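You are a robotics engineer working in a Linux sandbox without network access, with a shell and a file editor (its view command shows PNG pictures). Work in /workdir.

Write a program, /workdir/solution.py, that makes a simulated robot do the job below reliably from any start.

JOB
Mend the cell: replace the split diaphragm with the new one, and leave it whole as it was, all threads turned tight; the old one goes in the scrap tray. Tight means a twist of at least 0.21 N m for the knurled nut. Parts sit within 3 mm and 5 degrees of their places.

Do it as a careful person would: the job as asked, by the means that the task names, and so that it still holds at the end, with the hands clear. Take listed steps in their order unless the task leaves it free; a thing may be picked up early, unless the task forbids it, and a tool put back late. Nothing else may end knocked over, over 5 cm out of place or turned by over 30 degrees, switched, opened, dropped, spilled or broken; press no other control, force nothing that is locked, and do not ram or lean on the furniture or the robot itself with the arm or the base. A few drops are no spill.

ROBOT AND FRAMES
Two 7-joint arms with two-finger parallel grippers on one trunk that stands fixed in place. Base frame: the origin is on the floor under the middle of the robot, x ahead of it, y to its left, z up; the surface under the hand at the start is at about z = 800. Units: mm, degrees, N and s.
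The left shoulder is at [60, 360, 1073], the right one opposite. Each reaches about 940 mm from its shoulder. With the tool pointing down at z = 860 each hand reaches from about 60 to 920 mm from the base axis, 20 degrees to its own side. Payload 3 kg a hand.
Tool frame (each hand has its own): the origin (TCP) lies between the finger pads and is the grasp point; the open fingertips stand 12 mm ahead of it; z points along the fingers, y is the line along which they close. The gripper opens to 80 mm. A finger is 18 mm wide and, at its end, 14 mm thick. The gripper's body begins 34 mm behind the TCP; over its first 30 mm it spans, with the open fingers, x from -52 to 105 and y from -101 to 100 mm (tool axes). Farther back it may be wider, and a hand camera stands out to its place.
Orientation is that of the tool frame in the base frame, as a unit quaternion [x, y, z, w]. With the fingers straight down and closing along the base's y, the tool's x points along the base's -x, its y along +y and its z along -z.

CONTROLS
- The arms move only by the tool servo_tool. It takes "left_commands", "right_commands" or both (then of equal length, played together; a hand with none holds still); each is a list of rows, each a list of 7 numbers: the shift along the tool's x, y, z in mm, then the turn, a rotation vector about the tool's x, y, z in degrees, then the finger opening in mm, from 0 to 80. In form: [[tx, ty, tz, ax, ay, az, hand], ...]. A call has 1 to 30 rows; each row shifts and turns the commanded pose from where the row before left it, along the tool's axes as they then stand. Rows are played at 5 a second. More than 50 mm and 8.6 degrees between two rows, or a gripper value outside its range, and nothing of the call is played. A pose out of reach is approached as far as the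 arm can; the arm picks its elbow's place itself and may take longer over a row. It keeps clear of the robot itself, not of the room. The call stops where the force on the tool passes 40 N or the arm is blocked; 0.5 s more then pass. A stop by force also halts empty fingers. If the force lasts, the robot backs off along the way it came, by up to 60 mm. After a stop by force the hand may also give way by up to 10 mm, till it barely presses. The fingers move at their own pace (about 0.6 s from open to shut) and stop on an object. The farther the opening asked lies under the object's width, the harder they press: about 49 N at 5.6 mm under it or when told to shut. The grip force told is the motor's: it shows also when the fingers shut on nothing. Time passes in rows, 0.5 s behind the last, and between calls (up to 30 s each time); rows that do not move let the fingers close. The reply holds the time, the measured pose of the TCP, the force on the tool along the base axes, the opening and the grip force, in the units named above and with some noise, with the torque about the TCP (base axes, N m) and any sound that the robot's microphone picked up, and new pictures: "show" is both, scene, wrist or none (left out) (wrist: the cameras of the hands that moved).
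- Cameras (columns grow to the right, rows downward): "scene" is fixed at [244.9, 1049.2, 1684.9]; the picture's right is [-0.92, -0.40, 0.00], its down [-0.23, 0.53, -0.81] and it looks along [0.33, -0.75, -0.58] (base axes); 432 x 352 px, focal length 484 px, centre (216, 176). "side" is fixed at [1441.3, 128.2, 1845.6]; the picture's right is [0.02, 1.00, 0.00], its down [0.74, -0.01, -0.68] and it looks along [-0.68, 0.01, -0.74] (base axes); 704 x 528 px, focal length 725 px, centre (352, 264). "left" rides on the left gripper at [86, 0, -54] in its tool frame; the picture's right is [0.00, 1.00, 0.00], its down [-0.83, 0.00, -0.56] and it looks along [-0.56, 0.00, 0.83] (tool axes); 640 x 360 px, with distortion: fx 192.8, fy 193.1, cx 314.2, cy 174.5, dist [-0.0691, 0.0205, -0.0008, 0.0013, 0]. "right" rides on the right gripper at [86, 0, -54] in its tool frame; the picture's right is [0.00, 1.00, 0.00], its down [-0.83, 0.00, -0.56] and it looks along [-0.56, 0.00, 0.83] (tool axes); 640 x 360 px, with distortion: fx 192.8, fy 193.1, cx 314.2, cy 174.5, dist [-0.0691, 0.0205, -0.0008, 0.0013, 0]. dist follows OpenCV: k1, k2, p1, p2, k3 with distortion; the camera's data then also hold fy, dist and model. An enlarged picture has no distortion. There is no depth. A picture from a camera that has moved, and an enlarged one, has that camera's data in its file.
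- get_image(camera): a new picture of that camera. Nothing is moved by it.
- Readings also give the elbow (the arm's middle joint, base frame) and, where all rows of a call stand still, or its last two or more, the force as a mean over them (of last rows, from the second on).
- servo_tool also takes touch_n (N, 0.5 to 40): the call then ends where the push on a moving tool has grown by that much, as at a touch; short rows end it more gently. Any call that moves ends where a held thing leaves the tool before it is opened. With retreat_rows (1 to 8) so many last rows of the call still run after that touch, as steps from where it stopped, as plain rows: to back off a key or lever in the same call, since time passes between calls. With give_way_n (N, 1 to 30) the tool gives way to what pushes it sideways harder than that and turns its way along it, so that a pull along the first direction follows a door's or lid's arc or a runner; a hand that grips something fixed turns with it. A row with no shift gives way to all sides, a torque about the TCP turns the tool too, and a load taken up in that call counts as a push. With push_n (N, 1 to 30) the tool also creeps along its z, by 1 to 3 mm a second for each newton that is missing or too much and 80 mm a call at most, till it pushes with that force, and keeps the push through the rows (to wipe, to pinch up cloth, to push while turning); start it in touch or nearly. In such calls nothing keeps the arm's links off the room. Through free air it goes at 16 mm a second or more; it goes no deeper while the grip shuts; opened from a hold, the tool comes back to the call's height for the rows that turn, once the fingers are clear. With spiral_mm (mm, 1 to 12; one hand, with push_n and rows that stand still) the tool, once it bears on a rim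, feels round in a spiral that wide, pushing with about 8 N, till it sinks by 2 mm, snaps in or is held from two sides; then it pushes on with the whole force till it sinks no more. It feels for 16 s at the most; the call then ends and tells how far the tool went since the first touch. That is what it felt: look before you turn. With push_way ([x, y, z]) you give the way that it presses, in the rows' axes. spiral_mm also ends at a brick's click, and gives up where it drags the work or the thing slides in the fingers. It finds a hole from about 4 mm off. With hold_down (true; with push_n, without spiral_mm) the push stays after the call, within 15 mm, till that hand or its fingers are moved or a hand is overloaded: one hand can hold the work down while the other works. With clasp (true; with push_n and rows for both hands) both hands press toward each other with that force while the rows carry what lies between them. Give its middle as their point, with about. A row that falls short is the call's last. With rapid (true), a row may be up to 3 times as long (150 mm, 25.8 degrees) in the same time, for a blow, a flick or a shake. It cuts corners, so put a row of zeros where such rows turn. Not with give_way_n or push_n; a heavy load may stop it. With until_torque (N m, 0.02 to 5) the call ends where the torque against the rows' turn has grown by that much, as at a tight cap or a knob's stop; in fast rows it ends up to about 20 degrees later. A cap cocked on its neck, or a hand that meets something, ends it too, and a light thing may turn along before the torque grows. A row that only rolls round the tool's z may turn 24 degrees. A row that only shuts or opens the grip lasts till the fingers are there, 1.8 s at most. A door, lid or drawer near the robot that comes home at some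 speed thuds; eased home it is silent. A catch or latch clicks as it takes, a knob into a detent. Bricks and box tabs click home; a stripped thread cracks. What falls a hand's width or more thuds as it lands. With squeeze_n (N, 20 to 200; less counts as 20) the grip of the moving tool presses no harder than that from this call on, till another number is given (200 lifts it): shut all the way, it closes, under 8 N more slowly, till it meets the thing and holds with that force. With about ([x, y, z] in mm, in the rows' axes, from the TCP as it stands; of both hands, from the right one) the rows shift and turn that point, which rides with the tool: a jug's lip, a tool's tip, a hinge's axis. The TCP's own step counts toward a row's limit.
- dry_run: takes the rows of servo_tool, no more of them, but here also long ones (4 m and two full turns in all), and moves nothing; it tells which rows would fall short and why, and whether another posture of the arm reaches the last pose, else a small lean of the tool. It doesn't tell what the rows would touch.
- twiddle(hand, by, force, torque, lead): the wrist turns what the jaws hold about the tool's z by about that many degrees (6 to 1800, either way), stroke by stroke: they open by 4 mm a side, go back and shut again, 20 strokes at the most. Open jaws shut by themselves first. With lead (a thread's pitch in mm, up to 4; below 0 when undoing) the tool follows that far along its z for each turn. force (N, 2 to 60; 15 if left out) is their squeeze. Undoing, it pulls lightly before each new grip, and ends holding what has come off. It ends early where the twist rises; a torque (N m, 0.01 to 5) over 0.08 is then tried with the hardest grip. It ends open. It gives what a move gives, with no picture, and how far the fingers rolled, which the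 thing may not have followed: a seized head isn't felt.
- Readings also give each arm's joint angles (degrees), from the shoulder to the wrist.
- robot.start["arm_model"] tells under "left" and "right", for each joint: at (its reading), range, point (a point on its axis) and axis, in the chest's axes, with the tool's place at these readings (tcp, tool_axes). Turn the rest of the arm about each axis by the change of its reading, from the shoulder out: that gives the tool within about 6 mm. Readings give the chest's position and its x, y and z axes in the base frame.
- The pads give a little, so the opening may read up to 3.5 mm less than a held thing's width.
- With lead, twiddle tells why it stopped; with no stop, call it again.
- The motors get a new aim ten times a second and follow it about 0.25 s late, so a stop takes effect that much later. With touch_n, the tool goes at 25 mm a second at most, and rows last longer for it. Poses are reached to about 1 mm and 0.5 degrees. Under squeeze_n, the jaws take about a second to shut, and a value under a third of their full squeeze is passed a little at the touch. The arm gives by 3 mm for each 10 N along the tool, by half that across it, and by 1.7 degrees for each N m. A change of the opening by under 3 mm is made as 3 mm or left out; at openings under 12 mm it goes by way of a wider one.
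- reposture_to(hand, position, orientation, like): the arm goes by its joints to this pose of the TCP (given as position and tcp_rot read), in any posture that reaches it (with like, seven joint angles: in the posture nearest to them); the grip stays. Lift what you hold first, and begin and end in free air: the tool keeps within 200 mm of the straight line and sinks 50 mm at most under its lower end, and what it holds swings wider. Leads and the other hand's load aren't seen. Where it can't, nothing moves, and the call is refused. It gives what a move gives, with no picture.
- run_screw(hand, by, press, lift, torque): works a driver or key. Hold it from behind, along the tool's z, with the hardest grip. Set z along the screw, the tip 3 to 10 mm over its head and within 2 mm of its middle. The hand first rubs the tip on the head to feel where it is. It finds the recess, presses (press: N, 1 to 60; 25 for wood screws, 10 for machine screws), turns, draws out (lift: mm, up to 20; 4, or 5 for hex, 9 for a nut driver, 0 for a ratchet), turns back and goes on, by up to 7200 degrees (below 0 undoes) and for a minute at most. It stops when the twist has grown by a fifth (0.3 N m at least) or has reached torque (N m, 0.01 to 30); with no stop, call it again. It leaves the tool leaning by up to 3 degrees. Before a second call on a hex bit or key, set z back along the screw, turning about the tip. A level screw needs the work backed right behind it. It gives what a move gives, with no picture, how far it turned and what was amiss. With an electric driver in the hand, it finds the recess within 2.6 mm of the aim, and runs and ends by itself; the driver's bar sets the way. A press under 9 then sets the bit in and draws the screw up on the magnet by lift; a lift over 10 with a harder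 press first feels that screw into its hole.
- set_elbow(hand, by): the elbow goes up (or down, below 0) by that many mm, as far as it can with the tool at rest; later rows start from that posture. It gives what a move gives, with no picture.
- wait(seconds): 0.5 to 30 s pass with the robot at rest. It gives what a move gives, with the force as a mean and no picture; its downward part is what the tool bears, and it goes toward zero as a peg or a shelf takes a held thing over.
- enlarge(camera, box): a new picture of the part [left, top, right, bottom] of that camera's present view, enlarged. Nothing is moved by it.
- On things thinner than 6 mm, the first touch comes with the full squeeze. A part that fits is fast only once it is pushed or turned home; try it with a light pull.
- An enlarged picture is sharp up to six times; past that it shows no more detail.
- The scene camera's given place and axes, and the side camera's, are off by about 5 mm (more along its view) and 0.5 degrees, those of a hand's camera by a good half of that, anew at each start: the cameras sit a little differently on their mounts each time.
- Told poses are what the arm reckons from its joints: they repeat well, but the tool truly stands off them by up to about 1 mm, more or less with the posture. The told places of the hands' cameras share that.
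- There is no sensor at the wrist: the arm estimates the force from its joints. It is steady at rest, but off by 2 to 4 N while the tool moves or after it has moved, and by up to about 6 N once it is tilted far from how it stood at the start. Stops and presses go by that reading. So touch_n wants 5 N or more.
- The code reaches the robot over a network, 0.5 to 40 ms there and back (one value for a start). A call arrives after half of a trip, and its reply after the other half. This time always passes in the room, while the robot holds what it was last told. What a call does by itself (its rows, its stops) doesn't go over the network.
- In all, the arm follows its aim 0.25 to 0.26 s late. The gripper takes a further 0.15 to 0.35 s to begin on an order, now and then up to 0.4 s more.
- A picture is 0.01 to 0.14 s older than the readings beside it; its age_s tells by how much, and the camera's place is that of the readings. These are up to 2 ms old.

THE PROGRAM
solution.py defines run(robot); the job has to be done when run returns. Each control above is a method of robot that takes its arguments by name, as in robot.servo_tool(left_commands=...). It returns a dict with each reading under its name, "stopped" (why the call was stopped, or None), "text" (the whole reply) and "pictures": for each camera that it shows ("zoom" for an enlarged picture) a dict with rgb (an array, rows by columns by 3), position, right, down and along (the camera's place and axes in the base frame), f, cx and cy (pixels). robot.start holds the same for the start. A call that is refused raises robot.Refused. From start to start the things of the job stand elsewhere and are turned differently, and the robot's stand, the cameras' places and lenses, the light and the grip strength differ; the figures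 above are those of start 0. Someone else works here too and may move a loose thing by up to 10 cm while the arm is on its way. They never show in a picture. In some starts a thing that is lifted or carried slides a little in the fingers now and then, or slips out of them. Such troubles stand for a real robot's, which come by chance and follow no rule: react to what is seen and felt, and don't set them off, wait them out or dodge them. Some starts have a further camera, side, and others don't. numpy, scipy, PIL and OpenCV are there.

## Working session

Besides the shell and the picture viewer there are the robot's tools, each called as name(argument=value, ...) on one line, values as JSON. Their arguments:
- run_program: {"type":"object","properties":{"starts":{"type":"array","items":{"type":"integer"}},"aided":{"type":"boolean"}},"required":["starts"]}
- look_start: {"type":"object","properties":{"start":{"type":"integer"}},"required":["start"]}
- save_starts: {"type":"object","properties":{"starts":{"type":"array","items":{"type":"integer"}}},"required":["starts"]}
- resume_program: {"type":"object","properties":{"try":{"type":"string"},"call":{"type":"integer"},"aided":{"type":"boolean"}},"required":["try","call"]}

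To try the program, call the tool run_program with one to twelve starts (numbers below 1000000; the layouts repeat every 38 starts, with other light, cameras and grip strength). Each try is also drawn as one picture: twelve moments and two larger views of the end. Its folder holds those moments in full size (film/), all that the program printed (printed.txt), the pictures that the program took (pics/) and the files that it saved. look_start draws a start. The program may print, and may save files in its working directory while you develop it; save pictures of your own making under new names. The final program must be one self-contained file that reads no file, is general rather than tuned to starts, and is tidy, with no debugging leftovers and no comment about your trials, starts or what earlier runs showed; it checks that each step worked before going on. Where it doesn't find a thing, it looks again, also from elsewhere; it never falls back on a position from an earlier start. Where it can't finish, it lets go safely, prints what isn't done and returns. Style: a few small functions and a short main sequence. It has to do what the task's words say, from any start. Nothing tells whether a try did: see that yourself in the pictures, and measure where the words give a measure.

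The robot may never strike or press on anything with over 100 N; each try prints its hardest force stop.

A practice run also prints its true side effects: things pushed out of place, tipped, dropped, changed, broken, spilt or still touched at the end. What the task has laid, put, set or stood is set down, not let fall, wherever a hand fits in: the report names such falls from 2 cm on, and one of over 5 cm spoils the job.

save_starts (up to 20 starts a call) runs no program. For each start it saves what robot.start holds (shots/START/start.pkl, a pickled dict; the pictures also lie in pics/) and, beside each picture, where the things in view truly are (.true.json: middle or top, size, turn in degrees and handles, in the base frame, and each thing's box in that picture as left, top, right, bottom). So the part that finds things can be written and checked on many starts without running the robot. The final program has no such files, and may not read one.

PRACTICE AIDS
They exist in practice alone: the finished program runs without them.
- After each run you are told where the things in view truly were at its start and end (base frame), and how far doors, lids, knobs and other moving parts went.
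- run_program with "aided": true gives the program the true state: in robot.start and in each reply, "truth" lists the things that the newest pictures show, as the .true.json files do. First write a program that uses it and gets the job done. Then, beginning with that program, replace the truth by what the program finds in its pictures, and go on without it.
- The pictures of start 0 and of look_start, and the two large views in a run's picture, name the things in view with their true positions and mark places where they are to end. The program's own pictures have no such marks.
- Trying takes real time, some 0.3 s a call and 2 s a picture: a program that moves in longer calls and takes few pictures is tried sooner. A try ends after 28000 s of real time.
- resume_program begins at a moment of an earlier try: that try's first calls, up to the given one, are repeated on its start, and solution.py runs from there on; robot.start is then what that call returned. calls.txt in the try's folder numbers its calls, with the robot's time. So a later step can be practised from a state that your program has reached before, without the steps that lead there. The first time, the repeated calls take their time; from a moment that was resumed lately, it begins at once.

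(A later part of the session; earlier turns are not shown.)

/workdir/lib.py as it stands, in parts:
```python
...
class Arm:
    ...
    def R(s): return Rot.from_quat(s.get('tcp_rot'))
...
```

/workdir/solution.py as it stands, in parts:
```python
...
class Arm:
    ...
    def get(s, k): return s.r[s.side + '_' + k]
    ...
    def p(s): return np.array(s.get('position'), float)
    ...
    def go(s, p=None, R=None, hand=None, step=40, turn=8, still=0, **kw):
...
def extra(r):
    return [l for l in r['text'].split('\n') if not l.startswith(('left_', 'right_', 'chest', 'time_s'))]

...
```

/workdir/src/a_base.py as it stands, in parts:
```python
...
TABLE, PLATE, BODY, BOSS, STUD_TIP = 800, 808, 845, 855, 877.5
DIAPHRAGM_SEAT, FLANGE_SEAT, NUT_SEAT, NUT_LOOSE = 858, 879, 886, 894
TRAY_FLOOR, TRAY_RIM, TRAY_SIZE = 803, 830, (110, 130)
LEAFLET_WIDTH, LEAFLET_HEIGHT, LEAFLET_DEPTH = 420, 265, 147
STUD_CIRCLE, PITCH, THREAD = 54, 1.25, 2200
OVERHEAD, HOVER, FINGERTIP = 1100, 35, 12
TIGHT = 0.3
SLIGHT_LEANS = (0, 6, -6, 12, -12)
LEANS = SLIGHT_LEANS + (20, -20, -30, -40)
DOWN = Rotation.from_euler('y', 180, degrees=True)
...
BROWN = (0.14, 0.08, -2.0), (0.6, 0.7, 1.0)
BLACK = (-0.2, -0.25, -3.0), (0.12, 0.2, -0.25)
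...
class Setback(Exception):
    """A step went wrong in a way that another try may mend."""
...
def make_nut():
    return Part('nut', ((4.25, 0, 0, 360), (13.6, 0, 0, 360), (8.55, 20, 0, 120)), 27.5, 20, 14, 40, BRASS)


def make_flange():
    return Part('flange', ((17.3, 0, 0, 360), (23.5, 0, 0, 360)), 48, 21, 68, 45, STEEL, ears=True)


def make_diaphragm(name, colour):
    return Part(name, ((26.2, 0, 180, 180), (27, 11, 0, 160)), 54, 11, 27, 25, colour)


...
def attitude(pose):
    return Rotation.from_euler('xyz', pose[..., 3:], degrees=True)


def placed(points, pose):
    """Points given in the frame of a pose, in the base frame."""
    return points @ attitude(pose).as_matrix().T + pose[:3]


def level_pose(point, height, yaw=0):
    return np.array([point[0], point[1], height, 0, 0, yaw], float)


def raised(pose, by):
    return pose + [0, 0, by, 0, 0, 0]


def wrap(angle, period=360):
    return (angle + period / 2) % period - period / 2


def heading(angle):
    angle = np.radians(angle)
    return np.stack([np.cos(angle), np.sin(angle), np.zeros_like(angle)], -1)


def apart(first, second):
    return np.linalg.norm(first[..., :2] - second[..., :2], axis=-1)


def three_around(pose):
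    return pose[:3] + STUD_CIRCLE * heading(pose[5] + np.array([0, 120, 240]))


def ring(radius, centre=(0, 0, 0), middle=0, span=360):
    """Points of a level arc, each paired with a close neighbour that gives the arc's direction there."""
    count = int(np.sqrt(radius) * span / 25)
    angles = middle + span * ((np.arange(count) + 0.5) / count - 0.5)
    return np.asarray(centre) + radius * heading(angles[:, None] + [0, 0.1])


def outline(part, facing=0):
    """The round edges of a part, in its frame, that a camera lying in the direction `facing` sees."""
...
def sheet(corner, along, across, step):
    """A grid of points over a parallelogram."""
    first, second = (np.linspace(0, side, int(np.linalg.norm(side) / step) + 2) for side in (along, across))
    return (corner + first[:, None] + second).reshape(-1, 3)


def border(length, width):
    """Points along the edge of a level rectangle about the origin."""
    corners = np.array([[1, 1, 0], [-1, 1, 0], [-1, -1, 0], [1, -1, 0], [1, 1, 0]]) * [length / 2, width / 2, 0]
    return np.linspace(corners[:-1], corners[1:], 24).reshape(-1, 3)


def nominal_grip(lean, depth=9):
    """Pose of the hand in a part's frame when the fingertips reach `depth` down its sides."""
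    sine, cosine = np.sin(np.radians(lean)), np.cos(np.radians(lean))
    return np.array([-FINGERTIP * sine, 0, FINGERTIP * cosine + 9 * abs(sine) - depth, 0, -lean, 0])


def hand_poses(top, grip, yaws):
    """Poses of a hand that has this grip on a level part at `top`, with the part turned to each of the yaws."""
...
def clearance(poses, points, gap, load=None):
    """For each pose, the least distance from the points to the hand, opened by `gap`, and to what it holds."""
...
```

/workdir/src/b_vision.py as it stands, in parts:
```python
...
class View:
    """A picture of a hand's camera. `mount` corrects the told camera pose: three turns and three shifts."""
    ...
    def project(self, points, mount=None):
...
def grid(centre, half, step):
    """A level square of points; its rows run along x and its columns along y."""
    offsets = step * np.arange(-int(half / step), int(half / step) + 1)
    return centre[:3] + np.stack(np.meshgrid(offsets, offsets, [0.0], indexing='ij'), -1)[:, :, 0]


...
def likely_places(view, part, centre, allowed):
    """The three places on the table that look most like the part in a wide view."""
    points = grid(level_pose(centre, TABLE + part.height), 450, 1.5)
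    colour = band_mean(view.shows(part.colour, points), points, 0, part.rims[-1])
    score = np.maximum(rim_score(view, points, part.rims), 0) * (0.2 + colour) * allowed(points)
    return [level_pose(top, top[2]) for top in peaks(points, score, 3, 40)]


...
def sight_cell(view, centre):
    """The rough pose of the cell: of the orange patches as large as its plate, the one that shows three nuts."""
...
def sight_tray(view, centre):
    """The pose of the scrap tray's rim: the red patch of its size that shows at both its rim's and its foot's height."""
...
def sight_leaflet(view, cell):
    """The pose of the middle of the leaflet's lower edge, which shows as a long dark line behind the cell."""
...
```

```bash
cd /workdir && cat > src/c_arm.py <<'E'


# The arms

class Arm:
    """One arm with its gripper and camera. `aim` is the pose that it was last told to take."""

    def __init__(self, robot, side):
        start, picture = robot.start, robot.start['pictures'][side]
        self.robot, self.side, self.reading = robot, side, start
        self.shoulder = start['chest position'] + np.dot(start['arm_model'][side]['point'][0], start['chest axes'])
        self.home = level_pose(self.shoulder * [1, 1.4, 1] + [320, 0, 0], OVERHEAD + 30)
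        self.level = 0.0   # how much higher the arm reads the cell than the heights above have it
        self.aim, self.gap = self.pose(), 80.0
        self.load = self.grip = None
        self.mount, self.grey = np.zeros(6), np.median(picture['rgb'][:150, 160:480], (0, 1))
        axes = attitude(self.aim).as_matrix()
        self.camera = View({**picture, 'position': (picture['position'] - self.aim[:3]) @ axes,
                            **{name: picture[name] @ axes for name in ('right', 'down', 'along')}}, self.mount)

    def read(self, name):
        return self.reading[f'{self.side}_{name}']

    def pose(self):
        position = np.array(self.read('position')) - [0, 0, self.level]
        roll, pitch, yaw = (Rotation.from_quat(self.read('tcp_rot')) * DOWN.inv()).as_euler('xyz', degrees=True)
        unwound = self.bearing(position) + self.read('joint angles')[6]
        return np.r_[position, roll, pitch, unwound + wrap(yaw - unwound)]

    def bearing(self, point):
        return np.degrees(np.arctan2(point[1] - self.shoulder[1], point[0] - self.shoulder[0]))

    def yaws(self, point):
        """The yaws that the wrist allows over a point."""
        return self.bearing(point) + np.arange(-186, 91, 6)

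    def overreach(self, poses):
        """How far each pose lies beyond the arm's reach."""
        x, y, z = np.einsum('ni,nij->jn', self.shoulder - poses[:, :3], attitude(poses).as_matrix())
        return np.hypot(np.hypot(x, y) - 88, z - 207) - 711

    def within_reach(self, pose):
        """The pose, drawn in towards the shoulder as far as need be."""
        poses = pose - np.arange(0, 500, 2)[:, None] * np.r_[heading(self.bearing(pose)), 0, 0, 0]
        return poses[np.argmax(self.overreach(poses) < 0)]

    def play(self, rows, **options):
        self.reading = self.robot.servo_tool(**{f'{self.side}_commands': np.asarray(rows, float).tolist()}, **options)

    def follow(self, path, **options):
        """Goes through the poses of a path; False if the touch or the twist asked for in the options ended it early."""
        poses = np.vstack([self.aim, path])
        tool = attitude(poses) * DOWN
        rows = np.c_[tool[:-1].inv().apply(np.diff(poses[:, :3], axis=0)),
                     (tool[:-1].inv() * tool[1:]).as_rotvec(degrees=True), np.full(len(path), self.gap)]
        rapid = np.any((np.linalg.norm(rows[:, 3:6], axis=1) > 8.5) & (np.abs(rows[:, [0, 1, 3, 4]]).max(1) > 1e-6))
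        self.aim = poses[-1]
        for first in range(0, len(rows), 30):
            self.play(rows[first:first + 30], rapid=bool(rapid), **options)
            if self.reading['stopped']:
                line = np.linspace(poses[:-1], poses[1:], 50).reshape(-1, 6)
                self.aim = line[np.linalg.norm(line - self.pose(), axis=1).argmin()]
                break
        self.check_load()
        if self.reading['stopped'] and not options:
            raise Setback(f'the {self.side} arm was stopped on its way')
        return not self.reading['stopped']

    def move(self, *corners, step=40, **options):
        """Goes in straight lines through the corners, with a short halt at each."""
        path = [self.aim]
        for corner in corners:
            change = np.abs(corner - path[-1])
            count = int(max(np.linalg.norm(change[:3]) / step, change[3:5].sum() / 5, change[5] / 18)) + 1
            path += [*np.linspace(path[-1], corner, count + 1)[1:], corner]
        return self.follow(path[1:], **options)

    def swing(self, top, grip, yaw, step=24, **options):
        """Turns about the upright through `top`, till the hand has this grip on a part that lies there at `yaw`."""
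        begin = self.aim[5] - grip[5]
        path = hand_poses(top, grip, np.linspace(begin, yaw, int(abs(yaw - begin) / step) + 2))
        path[:, 2] = np.linspace(self.aim[2], path[-1, 2], len(path))
        return self.follow(path[1:], **options)

    def lower(self, pose, entry=0):
        """Comes down gently to `entry` over a pose, trimming its aim as it goes; False if it touched on the way."""
        for height in (entry + 12, entry + 4, entry):
            if not self.move(raised(pose, height), step=5, touch_n=8):
                return False
            if height > entry:
                self.aim[:3] = self.pose()[:3]
        return True

    def press(self, pose, force):
        """Goes down to a pose and beyond, till it pushes with `force`; gives how far over the pose it then is."""
        self.move(raised(pose, -4 - 0.3 * force), step=2, touch_n=force)
        return self.pose()[2] - pose[2]

    def set_fingers(self, gap, **options):
        self.gap = gap
        self.play([[0, 0, 0, 0, 0, 0, gap]], **options)

    def take(self, part, squeeze):
        self.set_fingers(0, squeeze_n=squeeze)
        if abs(self.read('opening') - part.width) > 4:
            part.lost = True
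            self.set_fingers(part.width + 14)
            raise Setback(f'the fingers missed the {part.name}')
        self.load = part

    def release(self):
        part, self.load = self.load, None
        self.set_fingers(part.width + 9)

    def check_load(self):
        if self.load and self.read('opening') < self.load.width - 8:
            part, self.load = self.load, None
            part.pose, part.lost = level_pose(self.pose(), TABLE + part.height), True
            raise Setback(f'the {part.name} slipped out of the fingers')

    def look(self, near=None, radius=0):
        """The view of the hand's camera: all of it, or enlarged to what lies within `radius` of a pose."""
        if near is None:
            picture = self.robot.get_image(camera=self.side)['pictures'][self.side]
        else:
            hand = self.pose()
            points = np.vstack([ring(radius, near[:3] - [0, 0, depth])[:, 0] for depth in (-5, 25)])
            pixels = self.camera.project((points - hand[:3]) @ attitude(hand).as_matrix(), self.mount)
            size = np.array(self.camera.picture['rgb'].shape[1::-1])
            half = size / 2 * np.clip((np.ptp(pixels, axis=0) / size).max(), 1 / 6, 0.8)
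            middle = np.clip((pixels.min(0) + pixels.max(0)) / 2, half, size - half)
            box = [int(edge) for edge in (*(middle - half), *(middle + half))]
            picture = self.robot.enlarge(camera=self.side, box=box)['pictures']['zoom']
        return View({**picture, 'position': picture['position'] - np.array([0, 0, self.level])}, self.mount, self.grey)
E
cat > src/d_job.py <<'E'


# The job

class Bench:
    """What is known of the things on the table, and the ways to handle them."""

    def __init__(self, robot):
        self.arms = self.left, self.right = Arm(robot, 'left'), Arm(robot, 'right')
        self.nuts, self.flange = [make_nut() for _ in range(3)], make_flange()
        self.old, self.new = make_diaphragm('split diaphragm', BROWN), make_diaphragm('new diaphragm', BLACK)
        self.parts = [*self.nuts, self.flange, self.old, self.new]
        self.cell = self.tray = self.leaflet = None
        self.clutter = []

    # Finding things

    def lookouts(self, arm, centre):
        """Takes the hand high over a place and then over its surroundings, halting at each."""
        for offset in ((-100, 0), (-220, -80), (20, -120), (20, 160), (-140, -280), (-220, 240), (110, 0)):
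            self.travel(arm, arm.within_reach(level_pose(centre[:2] + offset, OVERHEAD)))
            yield arm.look()

    def find_cell(self):
        """Finds the cell and, by its nuts, how the left camera sits and how high the cell stands."""
        arm, centre = self.left, np.array([700.0, 120.0])
        cell = first_found('cell', (sight_cell(view, centre) for view in self.lookouts(arm, centre)))
        views = []
        for height, twist in ((OVERHEAD, 0), (960, 75), (960, -45), (960, -165)):
            self.travel(arm, arm.within_reach(level_pose(cell[:2] - (20, 0), height, arm.bearing(cell) + twist)))
            views.append(arm.look(cell, 80))
        arm.mount, cell = calibrate(views, cell, 9)
        nut = level_pose(min(three_around(cell), key=lambda top: top[0]), NUT_SEAT + FINGERTIP)
        arm.set_fingers(0)
        self.travel(arm, raised(nut, HOVER))
        level = arm.press(nut, 6) if arm.lower(nut, 8) else np.inf
        arm.move(raised(nut, HOVER))
        if abs(level) > 5:
            raise Setback('no nut is felt where one was seen')
        views = [View({**view.picture, 'position': view.picture['position'] - [0, 0, level]}, arm.mount) for view in views]
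        arm.mount, self.cell = calibrate(views, cell, 9)
        self.left.level = self.right.level = self.left.level + level
        for nut, top in zip(self.nuts, three_around(self.cell)):
            nut.pose = level_pose(top, NUT_SEAT)
        self.flange.pose, self.old.pose = self.seat(FLANGE_SEAT), self.seat(DIAPHRAGM_SEAT)

    def find_surroundings(self):
        """Finds the leaflet, the tray and the new diaphragm, and how the right camera sits."""
        self.left.set_fingers(80)
        self.leaflet = sight_leaflet(next(self.lookouts(self.left, self.cell)), self.cell)
        self.find_tray(self.left, self.lookouts(self.left, self.cell))
        self.search(self.new)
        views = []
        for height in (1040, 960):
            self.travel(self.right, self.vantage(self.right, self.cell, height))
            views.append(self.right.look(self.cell, 80))
        self.right.mount, _ = calibrate(views, self.cell, 0.05)

    def find_tray(self, arm, views):
        self.tray = first_found('scrap tray', (sight_tray(view, self.cell) for view in views))

    def tray_views(self, arm):
        """Views of the tray: from close over where it was, then from all around."""
        self.travel(arm, self.vantage(arm, self.tray, 990))
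        yield arm.look()
        yield from self.lookouts(arm, self.tray)

    def search(self, part):
        """Looks for a part all over the table."""
        others = [other.pose for other in self.parts if other is not part and other.pose is not None and not other.lost]

        def allowed(points):
            behind = (points - self.leaflet[:3]) @ heading(self.leaflet[5] + np.array([0, 90])).T
            free = ((behind[..., 0] < 0) | (np.abs(behind[..., 1]) > LEAFLET_WIDTH / 2)) & (points[..., 0] < 980)
            return free & (apart(points, self.cell) > 70) & np.all([apart(points, pose) > 20 for pose in others], 0)

        def sightings():
            centre = self.cell if part.pose is None else part.pose
            for view in self.lookouts(self.left, centre):
                for near in likely_places(view, part, centre, allowed):
                    yield sight(self.left.look(near, part.radius + 15), part, near, 15)

        self.left.set_fingers(80)
        part.pose, part.lost = first_found(part.name, sightings()), False

    def confirm(self, arm, part):
        """Measures a part where it is thought to lie."""
        pose = sight(arm.look(part.pose, part.radius + 15), part, part.pose, 15)
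        if pose is None:
            part.lost = True
            raise Setback(f'the {part.name} is not where it was expected')
        part.pose = pose

    # Planning

    def seat(self, height):
        return level_pose(self.cell, height, self.cell[5])

    def leaflet_points(self):
        face = sheet([0, -LEAFLET_WIDTH / 2, 0], [0, LEAFLET_WIDTH, 0], [LEAFLET_DEPTH, 0, LEAFLET_HEIGHT], 12)
        return placed(face, self.leaflet)

    def obstacles(self, but=None):
        """Points on all that the hand has to keep clear of."""
        points = [np.zeros((1, 3)), *self.clutter]
        if self.cell is not None:
            studs = three_around(self.seat(0))
            rings = [ring(67, self.seat(BODY)[:3]), ring(23, self.seat(BOSS)[:3])]
            rings += [ring(radius, stud + [0, 0, top]) for stud in studs for radius, top in ((9, 858), (4, STUD_TIP))]
            fitting = sheet([-8, -102, 833], [16, 0, 0], [0, 35, 0], 8)
            points += [np.vstack(rings)[:, 0], placed(fitting, self.seat(0)), placed(border(170, 178), self.seat(PLATE))]
        if self.leaflet is not None:
            points.append(self.leaflet_points())
        if self.tray is not None:
            points += [placed(border(*np.subtract(TRAY_SIZE, wall)), self.tray) for wall in (0, 8)]
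        for part in self.parts:
            if part is not but and part.pose is not None and not part.lost and not self.holder(part):
                points.append(placed(np.vstack([outline(part), ring(part.width / 2)])[:, 0], part.pose))
        return np.vstack(points)

    def holder(self, part):
        return next((arm for arm in self.arms if arm.load is part), None)

    def best_yaw(self, arm, part, top, grip, yaws=None):
        """The part's yaw at `top` that suits the hand best, with this grip; None if none is in reach and clear."""
        allowed = arm.yaws(top) - grip[5]
        yaws = allowed if yaws is None else np.array([yaw for yaw in yaws if allowed[0] - 8 < yaw < allowed[-1] + 8])
        poses = hand_poses(top, grip, yaws)
        room = clearance(poses, self.obstacles(but=part), part.width + 14)
        cost = np.abs(poses[:, 5] - arm.bearing(top)) / 10 - np.minimum(room, 15)
        cost[(room < 4) | (arm.overreach(poses) > 0)] = np.inf
        return yaws[cost.argmin()] if np.isfinite(cost.min()) else None

    def choose_grip(self, part, tops, arms, leans):
        """The arm and the most upright grip that suit the part at each of the tops, or None."""
        return next(((arm, nominal_grip(lean)) for lean in leans for arm in arms
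                     if all(self.best_yaw(arm, part, top, nominal_grip(lean)) is not None for top in tops)), None)

    def vantage(self, arm, target, height):
        """The pose at this height, in reach and clear, that is closest to standing just short of a target."""
        yaw = arm.bearing(target)
        poses = level_pose(target, height, yaw) - np.arange(20, 500, 10)[:, None] * np.r_[heading(yaw), 0, 0, 0]
        return poses[np.argmax((arm.overreach(poses) < 0) & (clearance(poses, self.obstacles(), 80) > 25))]

    def free_spot(self, part, near):
        """The free place on the table that is closest to `near`."""
        points = grid(level_pose(near, TABLE + part.height), 240, 15).reshape(-1, 3)
        taken = self.obstacles(but=part)
        room = np.array([apart(taken, point).min() for point in points]) - part.radius
        spot = points[(apart(points, np.asarray(near)) + 50 * np.maximum(45 - room, 0)).argmin()]
        return level_pose(spot, spot[2])

    def stroke(self, stud):
        """The grip on a nut, and the first and last yaw of the longest turn that the left hand can give it."""
        for lean in (0, 5, 8, 12, 16):
            grip, yaws = nominal_grip(lean, 5.4), self.left.yaws(stud)
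            poses = hand_poses(stud, grip, yaws)
            yaws = yaws[(self.left.overreach(poses) < 0) & (clearance(poses, self.leaflet_points(), 40) > 6)]
            longest = max(np.split(yaws, np.flatnonzero(np.diff(yaws) > 7) + 1), key=len)
            if len(longest) > 17:
                return grip, longest[0], longest[-1]
        raise Setback('there is no room to turn a nut')

    # Moving things

    def travel(self, arm, goal):
        """Sends the other arm home, and this one to a pose, as low as it safely can go."""
        for mover, end in [(other, other.home) for other in self.arms if other is not arm] + [(arm, goal)]:
            if np.allclose(mover.aim, end):
                continue
            mover.aim = mover.pose()
            path, obstacles = np.linspace(mover.aim, end, 25), self.obstacles()
            for height in (880, 930, 980, OVERHEAD):
                path[:, 2] = max(height, mover.aim[2], end[2])
                if clearance(path, obstacles, mover.gap, mover.load).min() > 12:
                    break
            mover.move(mover.within_reach(path[0]), mover.within_reach(path[-1]), end)

    def pick(self, part, arm, grip):
        yaw = self.best_yaw(arm, part, part.pose, grip)
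        expected = part.pose
        self.travel(arm, raised(hand_poses(expected, grip, [yaw])[0], 60))
        arm.set_fingers(part.width + 14)
        self.confirm(arm, part)
        if apart(part.pose, expected) > 5:
            raise Setback(f'the {part.name} has moved')
        if not arm.lower(hand_poses(part.pose, grip, [yaw])[0]):
            raise Setback(f'something is in the way of the {part.name}')
        arm.take(part, part.squeeze)
        arm.grip = relative(arm.pose(), level_pose(part.pose, part.pose[2], part.pose[5] if part.ears else yaw))
        if not arm.move(raised(arm.aim, HOVER), step=5, touch_n=32):
            arm.release()
            raise Setback(f'the {part.name} does not come free')

    def fetch(self, part, top, arms, leans=SLIGHT_LEANS):
        """Gets a part into one of the arms, held so as to suit `top`; by way of the table if no grip suits both ends."""
        for _ in range(5):
            arm = self.holder(part)
            if part.lost:
                self.search(part)
            elif arm is None:
                choice = (self.choose_grip(part, [part.pose, top], arms, leans)
                          or self.choose_grip(part, [part.pose], self.arms, LEANS))
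                if choice is None:
                    part.lost = True
                    raise Setback(f'no hand gets at the {part.name}')
                self.pick(part, *choice)
            elif (arm in arms and abs(arm.grip[4]) < max(np.abs(leans)) + 6
                  and self.best_yaw(arm, part, top, arm.grip) is not None):
                return arm
            else:
                self.set_down(arm, self.free_spot(part, (500, 0)))
        raise Setback(f'no grip on the {part.name} suits its place')

    def hover(self, arm, top, yaws=None):
        """Carries the arm's load over `top` and measures its grip anew; gives the load's yaw and whether it was seen."""
        part = arm.load
        yaw = self.best_yaw(arm, part, top, arm.grip, yaws)
        if yaw is None:
            raise Setback(f'the {part.name} cannot be brought to its place in this grip')
        self.travel(arm, raised(hand_poses(top, arm.grip, [yaw])[0], HOVER))
        near = level_pose(top, top[2] + HOVER, yaw)
        pose = sight(arm.look(near, part.radius + 6), part, near, 10, heights=(0, -3, -6), tilt=6)
        if pose is not None:
            arm.grip = relative(arm.pose(), pose)
        return yaw, pose is not None

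    def let_go(self, arm, pose):
        """Opens the fingers, backs away and checks that the part stays."""
        part = arm.load
        arm.release()
        part.pose = pose
        arm.move(raised(arm.aim, 60), step=20)
        self.confirm(arm, part)

    def set_down(self, arm, top):
        """Sets the arm's load down on a flat place."""
        yaw, _ = self.hover(arm, top)
        pose = hand_poses(top, arm.grip, [yaw])[0]
        height = arm.press(pose, 6) if arm.move(raised(pose, 8), step=5, touch_n=6) else arm.pose()[2] - pose[2]
        if height > 10:
            self.clutter.append(ring(arm.load.radius, top[:3])[:, 0])
            raise Setback(f'something lies where the {arm.load.name} was to go')
        self.let_go(arm, level_pose(top, top[2], yaw))

    def insert(self, arm, top, entry, yaws=None):
        """Lowers the arm's load onto a seat that it first meets `entry` over `top`; gives its yaw there."""
        part = arm.load
        yaw, seen = self.hover(arm, top, yaws)
        if not seen or self.best_yaw(arm, part, top, arm.grip, [yaw]) is None:
            self.set_down(arm, self.parking(part))
            raise Setback(f'the {part.name} sat badly in the fingers')
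        pose = hand_poses(top, arm.grip, [yaw])[0]
        if arm.lower(pose, entry + 2) and any(arm.press(pose, force) < 1.3 for force in (8, 25)):
            return yaw
        arm.move(raised(pose, HOVER), step=5, touch_n=32)
        raise Setback(f'the {part.name} does not go home')

    # The steps

    def parking(self, part):
        return self.free_spot(part, self.cell[:2] + (-150, 140))

    def lay_aside(self, part):
        spot = self.parking(part)
        self.set_down(self.fetch(part, spot, [self.left]), spot)

    def scrap(self):
        """Lays the split diaphragm in the scrap tray."""
        def floor():
            return level_pose(self.tray, TRAY_FLOOR + self.old.height)

        arm = self.fetch(self.old, floor(), self.arms, SLIGHT_LEANS + (20, -20))
        self.find_tray(arm, self.tray_views(arm))
        self.set_down(arm, floor())
        self.find_tray(arm, self.tray_views(arm))
        if apart(self.old.pose, self.tray) > 35:
            raise Setback('the split diaphragm lies outside the tray')

    def fit(self, part, height, entry):
        """Puts the new diaphragm or the flange on the cell."""
        seat = self.seat(height)
        arm = self.fetch(part, seat, [self.left])
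        yaw = self.insert(arm, seat, entry, seat[5] + np.arange(-480, 481, 120) if part.ears else None)
        self.let_go(arm, level_pose(seat, height, yaw))
        if np.linalg.norm(part.pose[:3] - seat[:3]) > 2.5:
            raise Setback(f'the {part.name} does not sit right')

    def go_to_nut(self, stud, grip, yaw):
        pose = hand_poses(stud, grip, [yaw])[0]
        self.travel(self.left, raised(pose, HOVER))
        self.left.set_fingers(37)
        if not self.left.lower(pose):
            raise Setback('the fingers do not get around the nut')

    def unscrew(self, nut, stud):
        """Turns a nut till a light pull lifts it off its stud."""
        arm, (grip, first, last) = self.left, self.stroke(stud)
        lead = (last - first) * PITCH / 360
        self.go_to_nut(stud, grip, first)
        for _ in range(int(1.5 * THREAD / (last - first))):
            arm.take(nut, 200)
            height = arm.pose()[2]
            arm.swing(raised(stud, lead + 2.5), grip, last)
            if arm.pose()[2] - height > lead + 1.4 and arm.move(raised(arm.aim, 20), step=5, touch_n=10):
                arm.grip = raised(grip, NUT_SEAT - NUT_LOOSE)
                return
            arm.release()
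            arm.swing(stud, grip, first)
        raise Setback('a nut does not come off')

    def screw_on(self, nut, stud):
        """Sets a nut on its stud and turns it down till it bears on the flange."""
        arm, (grip, first, last) = self.left, self.stroke(stud)
        lead, loose = (last - first) * PITCH / 360, level_pose(stud, NUT_LOOSE)
        self.fetch(nut, loose, [arm], [-grip[4]])
        self.insert(arm, loose, 3.5, [last - 3])
        arm.swing(raised(loose, -lead - 1.5), arm.grip, first + 3, step=12)
        for turned in np.arange(last - first, THREAD + 500, last - first):
            arm.release()
            arm.swing(raised(stud, lead), grip, last)
            arm.take(nut, 30)
            if not arm.swing(raised(stud, -1 if turned < 600 else 0), grip, first, until_torque=0.2):
                break
        self.let_go(arm, stud)
        if nut.pose[2] > NUT_SEAT + 1.5:
            raise Setback('a nut has not run down')

    def tighten(self, nut, stud):
        """Turns a nut slowly till it has twice withstood the twist asked for."""
        arm, (grip, first, last) = self.left, self.stroke(stud)
        begin, withstood = min(last - 6, first + 190), 0
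        self.go_to_nut(stud, grip, begin + 6)
        for _ in range(8):
            arm.swing(stud, grip, begin)
            arm.take(nut, 45)
            withstood += not arm.swing(stud, grip, begin - 90, step=3, until_torque=TIGHT)
            arm.release()
            if withstood == 2:
                return
            arm.swing(stud, grip, begin + 6)
        raise Setback('a nut does not come tight')

    def withdraw(self):
        for arm in self.arms:
            self.travel(arm, arm.home)


def first_found(name, sightings):
    pose = next((pose for pose in sightings if pose is not None), None)
    if pose is None:
        raise Setback(f'the {name} is nowhere to be seen')
    return pose


def persist(step, tries=5):
    for left in reversed(range(tries)):
        try:
            return step()
        except Setback as setback:
            if not left:
                raise
            print(f'Trying again: {setback}.')


def plan(bench):
    """The steps of the job, each with its name."""
    yield 'find the cell', bench.find_cell
    yield 'find the tray and the new diaphragm', bench.find_surroundings
    fasteners = [(nut, nut.pose) for nut in bench.nuts]
    for nut, stud in fasteners:
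        yield 'undo a nut', partial(bench.unscrew, nut, stud)
        yield 'lay the nut aside', partial(bench.lay_aside, nut)
    yield 'lift the flange off', partial(bench.lay_aside, bench.flange)
    yield 'scrap the split diaphragm', bench.scrap
    yield 'fit the new diaphragm', partial(bench.fit, bench.new, DIAPHRAGM_SEAT, BOSS + 11 - DIAPHRAGM_SEAT)
    yield 'fit the flange', partial(bench.fit, bench.flange, FLANGE_SEAT, STUD_TIP + 21 - FLANGE_SEAT)
    for nut, stud in fasteners:
        yield 'screw a nut on', partial(bench.screw_on, nut, stud)
    for nut, stud in fasteners:
        yield 'tighten a nut', partial(bench.tighten, nut, stud)


def run(robot):
    bench = Bench(robot)
    for name, step in plan(bench):
        try:
            persist(step)
        except (Setback, robot.Refused) as trouble:
            print(f'Not done: {name}, and all steps after it ({trouble}).')
            break
    else:
        print('The cell is mended.')
    bench.withdraw()
E
python3 - <<'E'
s=open('/workdir/src/a_base.py').read()
s=s.replace('''def level_pose(''','''def relative(pose, frame):
    """A pose as it stands in the frame of another."""
    back = attitude(frame).inv()
    return np.r_[back.apply(pose[:3] - frame[:3]), (back * attitude(pose)).as_euler('xyz', degrees=True)]


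def level_pose(''')
s=s.replace('''    first, second = (np.linspace(0, side, int(np.linalg.norm(side) / step) + 2) for side in (along, across))''','''    first, second = (np.linspace(0, np.array(side), int(np.linalg.norm(side) / step) + 2) for side in (along, across))''')
open('/workdir/src/a_base.py','w').write(s)
E
cat > src/z_dbg.py <<'E'


# ---- development only ----
import pickle as _pk, time as _tm, traceback as _tb
np.set_printoptions(suppress=True, precision=2, linewidth=250)
_LOG = open('log.txt', 'w'); _V = []; _S = {}
def _log(*a):
    print('%6.1f' % _S.get('t', 0), *a, file=_LOG, flush=True)
class _Robot:
    def __init__(s, r): s.r = r; s.start = r.start; s.Refused = r.Refused; s.n = 0
    def __getattr__(s, name):
        def call(**k):
            s.n += 1
            try: r = getattr(s.r, name)(**k)
            except s.Refused as e:
                _log('REFUSED', name, k, e); raise
            _S['t'] = r.get('time_s', _S.get('t', 0)); _S['n'] = s.n
            if name == 'servo_tool':
                h = 'left' if 'left_commands' in k else 'right'
                ex = [l for l in r['text'].split('\n') if not l.startswith(('left_', 'right_', 'chest', 'time_s', 'left joints', 'right joints'))]
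                _log('  #%d' % s.n, h[0], len(k[h + '_commands']), {a: b for a, b in k.items() if 'commands' not in a and b}, 'p', r[h + '_position'], 'F', r[h + '_contact_force'], 'T', r[h + '_ft_torque'], 'o', r[h + '_opening'], r[h + '_gripper_force'], 'j', np.round(r[h + '_joint angles']).astype(int).tolist(), (r['stopped'] or '')[:90], [e[:200] for e in ex if e[:40] != (r['stopped'] or '')[:40]] or '')
            else: _S['truth'] = r.get('truth')
            return r
        return call
_look, _sight, _fit, _run, _plan, _cal = Arm.look, sight, fit, run, plan, calibrate
def _look2(s, near=None, radius=0):
    v = _look(s, near, radius); v.n = _S['n']
    _V.append(dict(n=_S['n'], side=s.side, pic={k: x for k, x in v.picture.items() if k != 'rgb'}, jpg=cv2.imencode('.png', np.asarray(v.picture['rgb']))[1], mount=s.mount.copy(), grey=s.grey, near=near, truth=_S.get('truth'), hand=s.pose(), load=s.load and s.load.name, sights=[]))
    return v
Arm.look = _look2
def fit(*a, **k):
    r = _fit(*a, **k); _S.setdefault('fits', []).append(r); return r
def sight(view, part, near, *a, **k):
    _S['fits'] = []; r = _sight(view, part, near, *a, **k)
    best = max(_S['fits'], key=lambda f: f[1])
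    tr = [(t['name'][:9], t['centre'], t['tilt']) for t in _S.get('truth') or [] if 'centre' in t and np.hypot(*(np.array(t['centre'][:2]) - near[:2])) < 20 and part.name.split()[-1] in t['name']]
    _log('SIGHT #%d' % view.n, part.name, 'near', near[[0, 1, 2, 5]], '->', 'OK' if r is not None else 'NONE', best[0], 'q %.2f' % best[1], tr)
    _V[-1]['sights'].append((part.name, near, a, k, r, best))
    return r
def calibrate(*a):
    r = _cal(*a); _log('CAL', r, 'q %.2f' % _S['fits'][-1][1]); return r
def plan(bench):
    _S['bench'] = bench
    for name, step in _plan(bench):
        _log('=====', name, 'call', _S.get('n'))
        def logged(step=step):
            try: return step()
            except Setback as e:
                _log('SETBACK', e); raise
        yield name, logged
        if 'tray' in name: _log('tray', bench.tray, 'leaflet', bench.leaflet, 'new', bench.new.pose, 'level', bench.left.level)
        _pk.dump(dict(cell=bench.cell, tray=bench.tray, leaflet=bench.leaflet, level=bench.left.level, mounts=[a.mount for a in bench.arms], poses=[p.pose for p in bench.parts]), open('state_%d.pkl' % _S['n'], 'wb'))
def run(robot):
    try: _run(_Robot(robot))
    except Exception: print(_tb.format_exc()); _log(_tb.format_exc())
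    finally: _pk.dump(_V, open('views.pkl', 'wb'))
E
cat > mk.sh <<'E'
#!/bin/bash
# ./mk.sh        -> final file;  ./mk.sh dbg [extra.py] -> with logging
cd /workdir
cat src/a_base.py src/b_vision.py src/c_arm.py src/d_job.py > solution.py
[ "$1" = dbg ] && cat src/z_dbg.py $2 >> solution.py
python3 -m py_compile solution.py && wc -l solution.py
E
./mk.sh dbg
```

```text
985 solution.py
```

```bash
cd /workdir && cat > mock.py <<'E'
import pickle,json,glob,sys,time,numpy as np,traceback
np.set_printoptions(suppress=True, precision=1, linewidth=200)
exec(''.join(open('src/'+f).read() for f in ('a_base.py','b_vision.py','c_arm.py','d_job.py')))
LEAF={0:(863,263,-1),1:(834,115,-6),2:(907,318,-2),4:(805,-140,-1),5:(870,-65,-19),6:(894,287,-7),7:(934,270,11),8:(832,10,0),9:(949,9,4),12:(737,131,3),21:(858,184,-4),25:(843,181,-12)}
class Mock:
    class Refused(Exception): pass
    def __init__(s,start):
        s.start=start; s.r={k:v for k,v in start.items() if k!='pictures'}; s.t=0; s.worst=(99,)
    def servo_tool(s,rapid=False,**k):
        h='left' if 'left_commands' in k else 'right'; rows=np.array(k[h+'_commands']); assert len(rows)<=30
        p=np.array(s.r[h+'_position']); R=Rotation.from_quat(s.r[h+'_tcp_rot']); s.r=dict(s.r); arm=getattr(s.bench,h)
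        j=list(s.r[h+'_joint angles']); poses=[]
        for r in rows:
            pure=np.abs(r[[0,1,3,4]]).max()<1e-6
            assert np.linalg.norm(r[:3])<=50 and np.linalg.norm(r[3:6])<=(25.8 if rapid else 24.001 if pure else 8.6),r
            b0=arm.bearing(p); y0=(R*DOWN.inv()).as_euler('xyz',degrees=True)[2]
            p=p+R.apply(r[:3]); R=R*Rotation.from_rotvec(r[3:6],degrees=True); e=(R*DOWN.inv()).as_euler('xyz',degrees=True)
            j[6]+=wrap(e[2]-y0)-wrap(arm.bearing(p)-b0); poses.append(np.r_[p,e])
            assert -205<j[6]<112,j
        poses=np.array(poses); s.over=max(getattr(s,'over',-99),arm.overreach(poses).max())
        if s.bench.leaflet is not None: s.worst=min(s.worst,(clearance(poses,s.bench.leaflet_points(),rows[-1,6]).min(),s.step))
        s.t+=len(rows)*.2+.5+(.7 if len(rows)==1 else 0)
        s.r.update({h+'_position':p,h+'_tcp_rot':R.as_quat(),h+'_joint angles':j,'stopped':'x' if k.get('until_torque')==TIGHT else None})
        if rows[-1,6]>0: s.r[h+'_opening']=rows[-1,6]
        return s.r
def press(s,pose,force): s.move(pose,step=2,touch_n=force); return 0
def take(s,part,sq): s.set_fingers(0); s.reading[s.side+'_opening']=part.width; s.load=part
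Arm.press,Arm.take=press,take
Arm.look=lambda s,*a:None
sight=lambda v,part,near,*a,**k: near.copy()
_pick=Bench.pick
def pick(s,part,arm,grip):
    _pick(s,part,arm,grip)
    if 'dia' in part.name or grip[4]: s.out.append('%s:%s%d@%d'%(part.name[:3],arm.side[0],-grip[4],arm.aim[5]-arm.bearing(arm.aim)))
Bench.pick=pick
for st in [int(a) for a in sys.argv[1:]] or range(38):
    d=pickle.load(open(f'shots/{st}/start.pkl','rb')); T={}
    for f in glob.glob(f'shots/{st}/pics/*.true.json'):
        for t in json.load(open(f))['things']:
            if 'centre' in t: T[t['name']]=t
    if st==20: T['split diaphragm']=dict(centre=(748,233),yaw=-90)
    if st==24: T['scrap tray']=dict(centre=(700,-90),yaw=-90)
    rb=Mock(d); b=rb.bench=Bench(rb); b.out=[]; t0=time.time()
    c=T['split diaphragm']; cell=level_pose(c['centre'],886,c['yaw']+90); tray=level_pose(T['scrap tray']['centre'],830,T['scrap tray']['yaw']+90); new=T['new diaphragm']['centre']
    lf=LEAF.get(st,(max(cell[0]+110,new[0]+50 if abs(new[1]-cell[1]-100)<260 else 0),cell[1]+100,0))
    def fc():
        b.cell=cell
        for nut,top in zip(b.nuts,three_around(cell)): nut.pose=level_pose(top,886)
        b.flange.pose,b.old.pose=b.seat(879),b.seat(858)
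    def fs(): b.tray=tray; b.leaflet=level_pose(lf,800,lf[2]); b.new.pose=level_pose(new,811); b.travel(b.right,b.vantage(b.right,cell,960))
    b.find_cell,b.find_surroundings=fc,fs; sight_tray=lambda v,c:tray
    try:
        for rb.step,step in plan(b):
            step()
            if rb.step=='lift the flange off': parks=[tuple((p.pose[:2]-cell[:2]).round().astype(int).tolist()) for p in b.parts[:4]]
        b.withdraw()
        print(st,'ok t=%d'%rb.t,b.out,[(int(-g[4]),int(l-f)) for g,f,l in (b.stroke(n.pose) for n in b.nuts) if l-f<270],'over %.0f'%rb.over,'leaf %.0f'%rb.worst[0],rb.worst[1:],parks,'%.0fs'%(time.time()-t0),flush=True)
    except Setback as e: print(st,'FAIL',rb.step,e,b.out,flush=True)
E
python3 mock.py
```

```text
0 ok t=600 ['spl:l0@12', 'new:l-6@-53'] [] over -0 leaf 20 ('fit the new diaphragm',) [(-150, 140), (-225, 140), (-150, 65), (-60, 230)] 3s
1 ok t=615 ['spl:r0@24', 'new:l0@90'] [] over -25 leaf 69 ('screw a nut on',) [(-150, 140), (-225, 140), (-150, 65), (-60, 230)] 3s
2 ok t=641 ['spl:l0@18', 'spl:r0@0', 'new:l0@42'] [] over -0 leaf 42 ('screw a nut on',) [(-150, 140), (-225, 140), (-150, 215), (-210, 5)] 4s
3 ok t=616 ['spl:r0@24', 'new:l0@-18'] [] over -8 leaf 11 ('screw a nut on',) [(-150, 140), (-225, 140), (-150, 65), (-60, 230)] 3s
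4 ok t=616 ['spl:r0@24', 'new:l0@0'] [] over -1 leaf 58 ('screw a nut on',) [(-150, 140), (-225, 140), (-150, 65), (-60, 230)] 3s
5 ok t=616 ['spl:r0@23', 'new:l0@24'] [] over -1 leaf 71 ('screw a nut on',) [(-150, 140), (-225, 140), (-150, 65), (-60, 230)] 3s
6 ok t=599 ['spl:l0@12', 'new:l0@0'] [] over -1 leaf 63 ('scrap the split diaphragm',) [(-150, 140), (-225, 140), (-150, 65), (-60, 230)] 3s
7 ok t=602 ['spl:l0@12', 'new:l12@0'] [] over -0 leaf 42 ('screw a nut on',) [(-150, 140), (-225, 140), (-150, 215), (-210, 5)] 3s
8 ok t=615 ['spl:r0@18', 'new:l0@36'] [] over -0 leaf 37 ('fit the new diaphragm',) [(-150, 140), (-225, 140), (-150, 65), (-60, 230)] 2s
9 ok t=697 ['spl:r6@24', 'new:r0@0', 'new:l0@0', 'nut:l5@0'] [(5, 108)] over 4 leaf 94 ('screw a nut on',) [(-150, 140), (-225, 140), (-150, 65), (-60, 230)] 3s
10 ok t=617 ['spl:r0@24', 'new:l-12@-186'] [] over -0 leaf 4 ('fit the new diaphragm',) [(-150, 140), (-225, 140), (-150, 65), (-60, 230)] 2s
11 ok t=617 ['spl:r6@24', 'new:l0@-36'] [] over -0 leaf 12 ('screw a nut on',) [(-150, 140), (-225, 140), (-150, 65), (-60, 230)] 2s
12 ok t=599 ['spl:l0@-30', 'new:l0@0'] [] over -27 leaf 9 ('screw a nut on',) [(-150, 140), (-225, 140), (-150, 65), (-60, 230)] 2s
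13 ok t=639 ['spl:l0@18', 'new:r6@6', 'new:l0@0'] [] over -0 leaf 12 ('screw a nut on',) [(-150, 140), (-225, 140), (-150, 65), (-60, 230)] 3s
14 ok t=602 ['spl:l0@18', 'new:l0@0'] [] over -0 leaf 11 ('screw a nut on',) [(-150, 140), (-225, 140), (-150, 215), (-210, 5)] 2s
15 ok t=615 ['spl:r0@24', 'new:l0@0'] [] over -26 leaf 11 ('screw a nut on',) [(-150, 140), (-225, 140), (-150, 65), (-60, 230)] 2s
16 ok t=603 ['spl:l0@18', 'new:l0@0'] [] over -1 leaf 12 ('screw a nut on',) [(-165, 140), (-90, 155), (-150, 215), (-285, 95)] 2s
17 ok t=602 ['spl:l0@12', 'new:l0@-90'] [] over -1 leaf 11 ('screw a nut on',) [(-150, 140), (-225, 140), (-150, 215), (-210, 5)] 2s
18 ok t=602 ['spl:l0@24', 'new:l0@-78'] [] over -0 leaf 12 ('screw a nut on',) [(-150, 140), (-225, 140), (-150, 215), (-210, 5)] 2s
19 ok t=600 ['spl:l0@18', 'new:l12@12'] [] over -0 leaf 4 ('fit the new diaphragm',) [(-150, 140), (-225, 140), (-150, 65), (-60, 230)] 2s
20 FAIL scrap the split diaphragm no grip on the split diaphragm suits its place ['spl:l0@12', 'spl:l0@0', 'spl:l0@0']
21 ok t=617 ['spl:r0@24', 'new:l0@0'] [] over -0 leaf 70 ('screw a nut on',) [(-150, 140), (-225, 140), (-150, 215), (-15, 215)] 2s
22 ok t=600 ['spl:l0@24', 'new:l0@0'] [] over -4 leaf 11 ('screw a nut on',) [(-150, 140), (-225, 140), (-150, 65), (-60, 230)] 2s
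23 ok t=601 ['spl:l0@18', 'new:l-12@-77'] [] over -0 leaf 9 ('fit the new diaphragm',) [(-150, 140), (-225, 140), (-150, 215), (-210, 5)] 2s
24 ok t=600 ['spl:l0@12', 'new:l0@0'] [] over -0 leaf 11 ('screw a nut on',) [(-150, 140), (-225, 140), (-150, 65), (-60, 230)] 2s
25 ok t=601 ['spl:l0@12', 'new:l0@0'] [] over -0 leaf 44 ('screw a nut on',) [(-150, 140), (-225, 140), (-150, 65), (-60, 230)] 2s
26 ok t=615 ['spl:r0@24', 'new:l0@0'] [] over -1 leaf 12 ('screw a nut on',) [(-150, 155), (-225, 140), (-75, 140), (-195, 275)] 2s
27 ok t=640 ['spl:r0@-30', 'new:r12@54', 'new:l0@0'] [] over -0 leaf 16 ('fit the new diaphragm',) [(-150, 140), (-225, 140), (-150, 65), (-60, 230)] 3s
28 ok t=616 ['spl:r0@18', 'new:l0@0'] [] over -0 leaf 11 ('screw a nut on',) [(-150, 140), (-225, 140), (-150, 215), (-15, 215)] 2s
29 ok t=638 ['spl:l0@12', 'spl:r0@0', 'new:l0@-36'] [] over -0 leaf 12 ('screw a nut on',) [(-150, 140), (-225, 140), (-150, 65), (-60, 230)] 3s
30 ok t=615 ['spl:r0@18', 'new:l0@24'] [] over 2 leaf 12 ('screw a nut on',) [(-150, 140), (-225, 140), (-150, 65), (-60, 230)] 2s
31 ok t=616 ['spl:r0@24', 'new:l6@12'] [] over -1 leaf 11 ('screw a nut on',) [(-150, 140), (-225, 140), (-150, 65), (-60, 230)] 2s
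32 ok t=640 ['spl:l0@24', 'new:r12@36', 'new:l0@0'] [] over -0 leaf 12 ('screw a nut on',) [(-150, 140), (-225, 140), (-150, 65), (-60, 230)] 3s
33 ok t=614 ['spl:r0@24', 'new:l0@12'] [] over -11 leaf 28 ('fit the new diaphragm',) [(-150, 140), (-225, 140), (-150, 65), (-60, 230)] 2s
34 ok t=602 ['spl:l0@12', 'new:l0@0'] [] over -0 leaf 12 ('screw a nut on',) [(-150, 140), (-225, 140), (-150, 215), (-15, 215)] 2s
35 ok t=600 ['spl:l0@12', 'new:l0@90'] [] over -1 leaf 12 ('screw a nut on',) [(-150, 140), (-225, 140), (-150, 65), (-60, 230)] 2s
36 ok t=602 ['spl:l0@-23', 'new:l0@18'] [] over -10 leaf 28 ('fit the new diaphragm',) [(-150, 140), (-225, 140), (-150, 215), (-210, 5)] 2s
37 ok t=674 ['spl:r0@24', 'new:l0@30', 'nut:l8@0'] [(8, 108)] over 2 leaf 20 ('screw a nut on',) [(-150, 140), (-225, 140), (-150, 65), (-60, 230)] 3s
```

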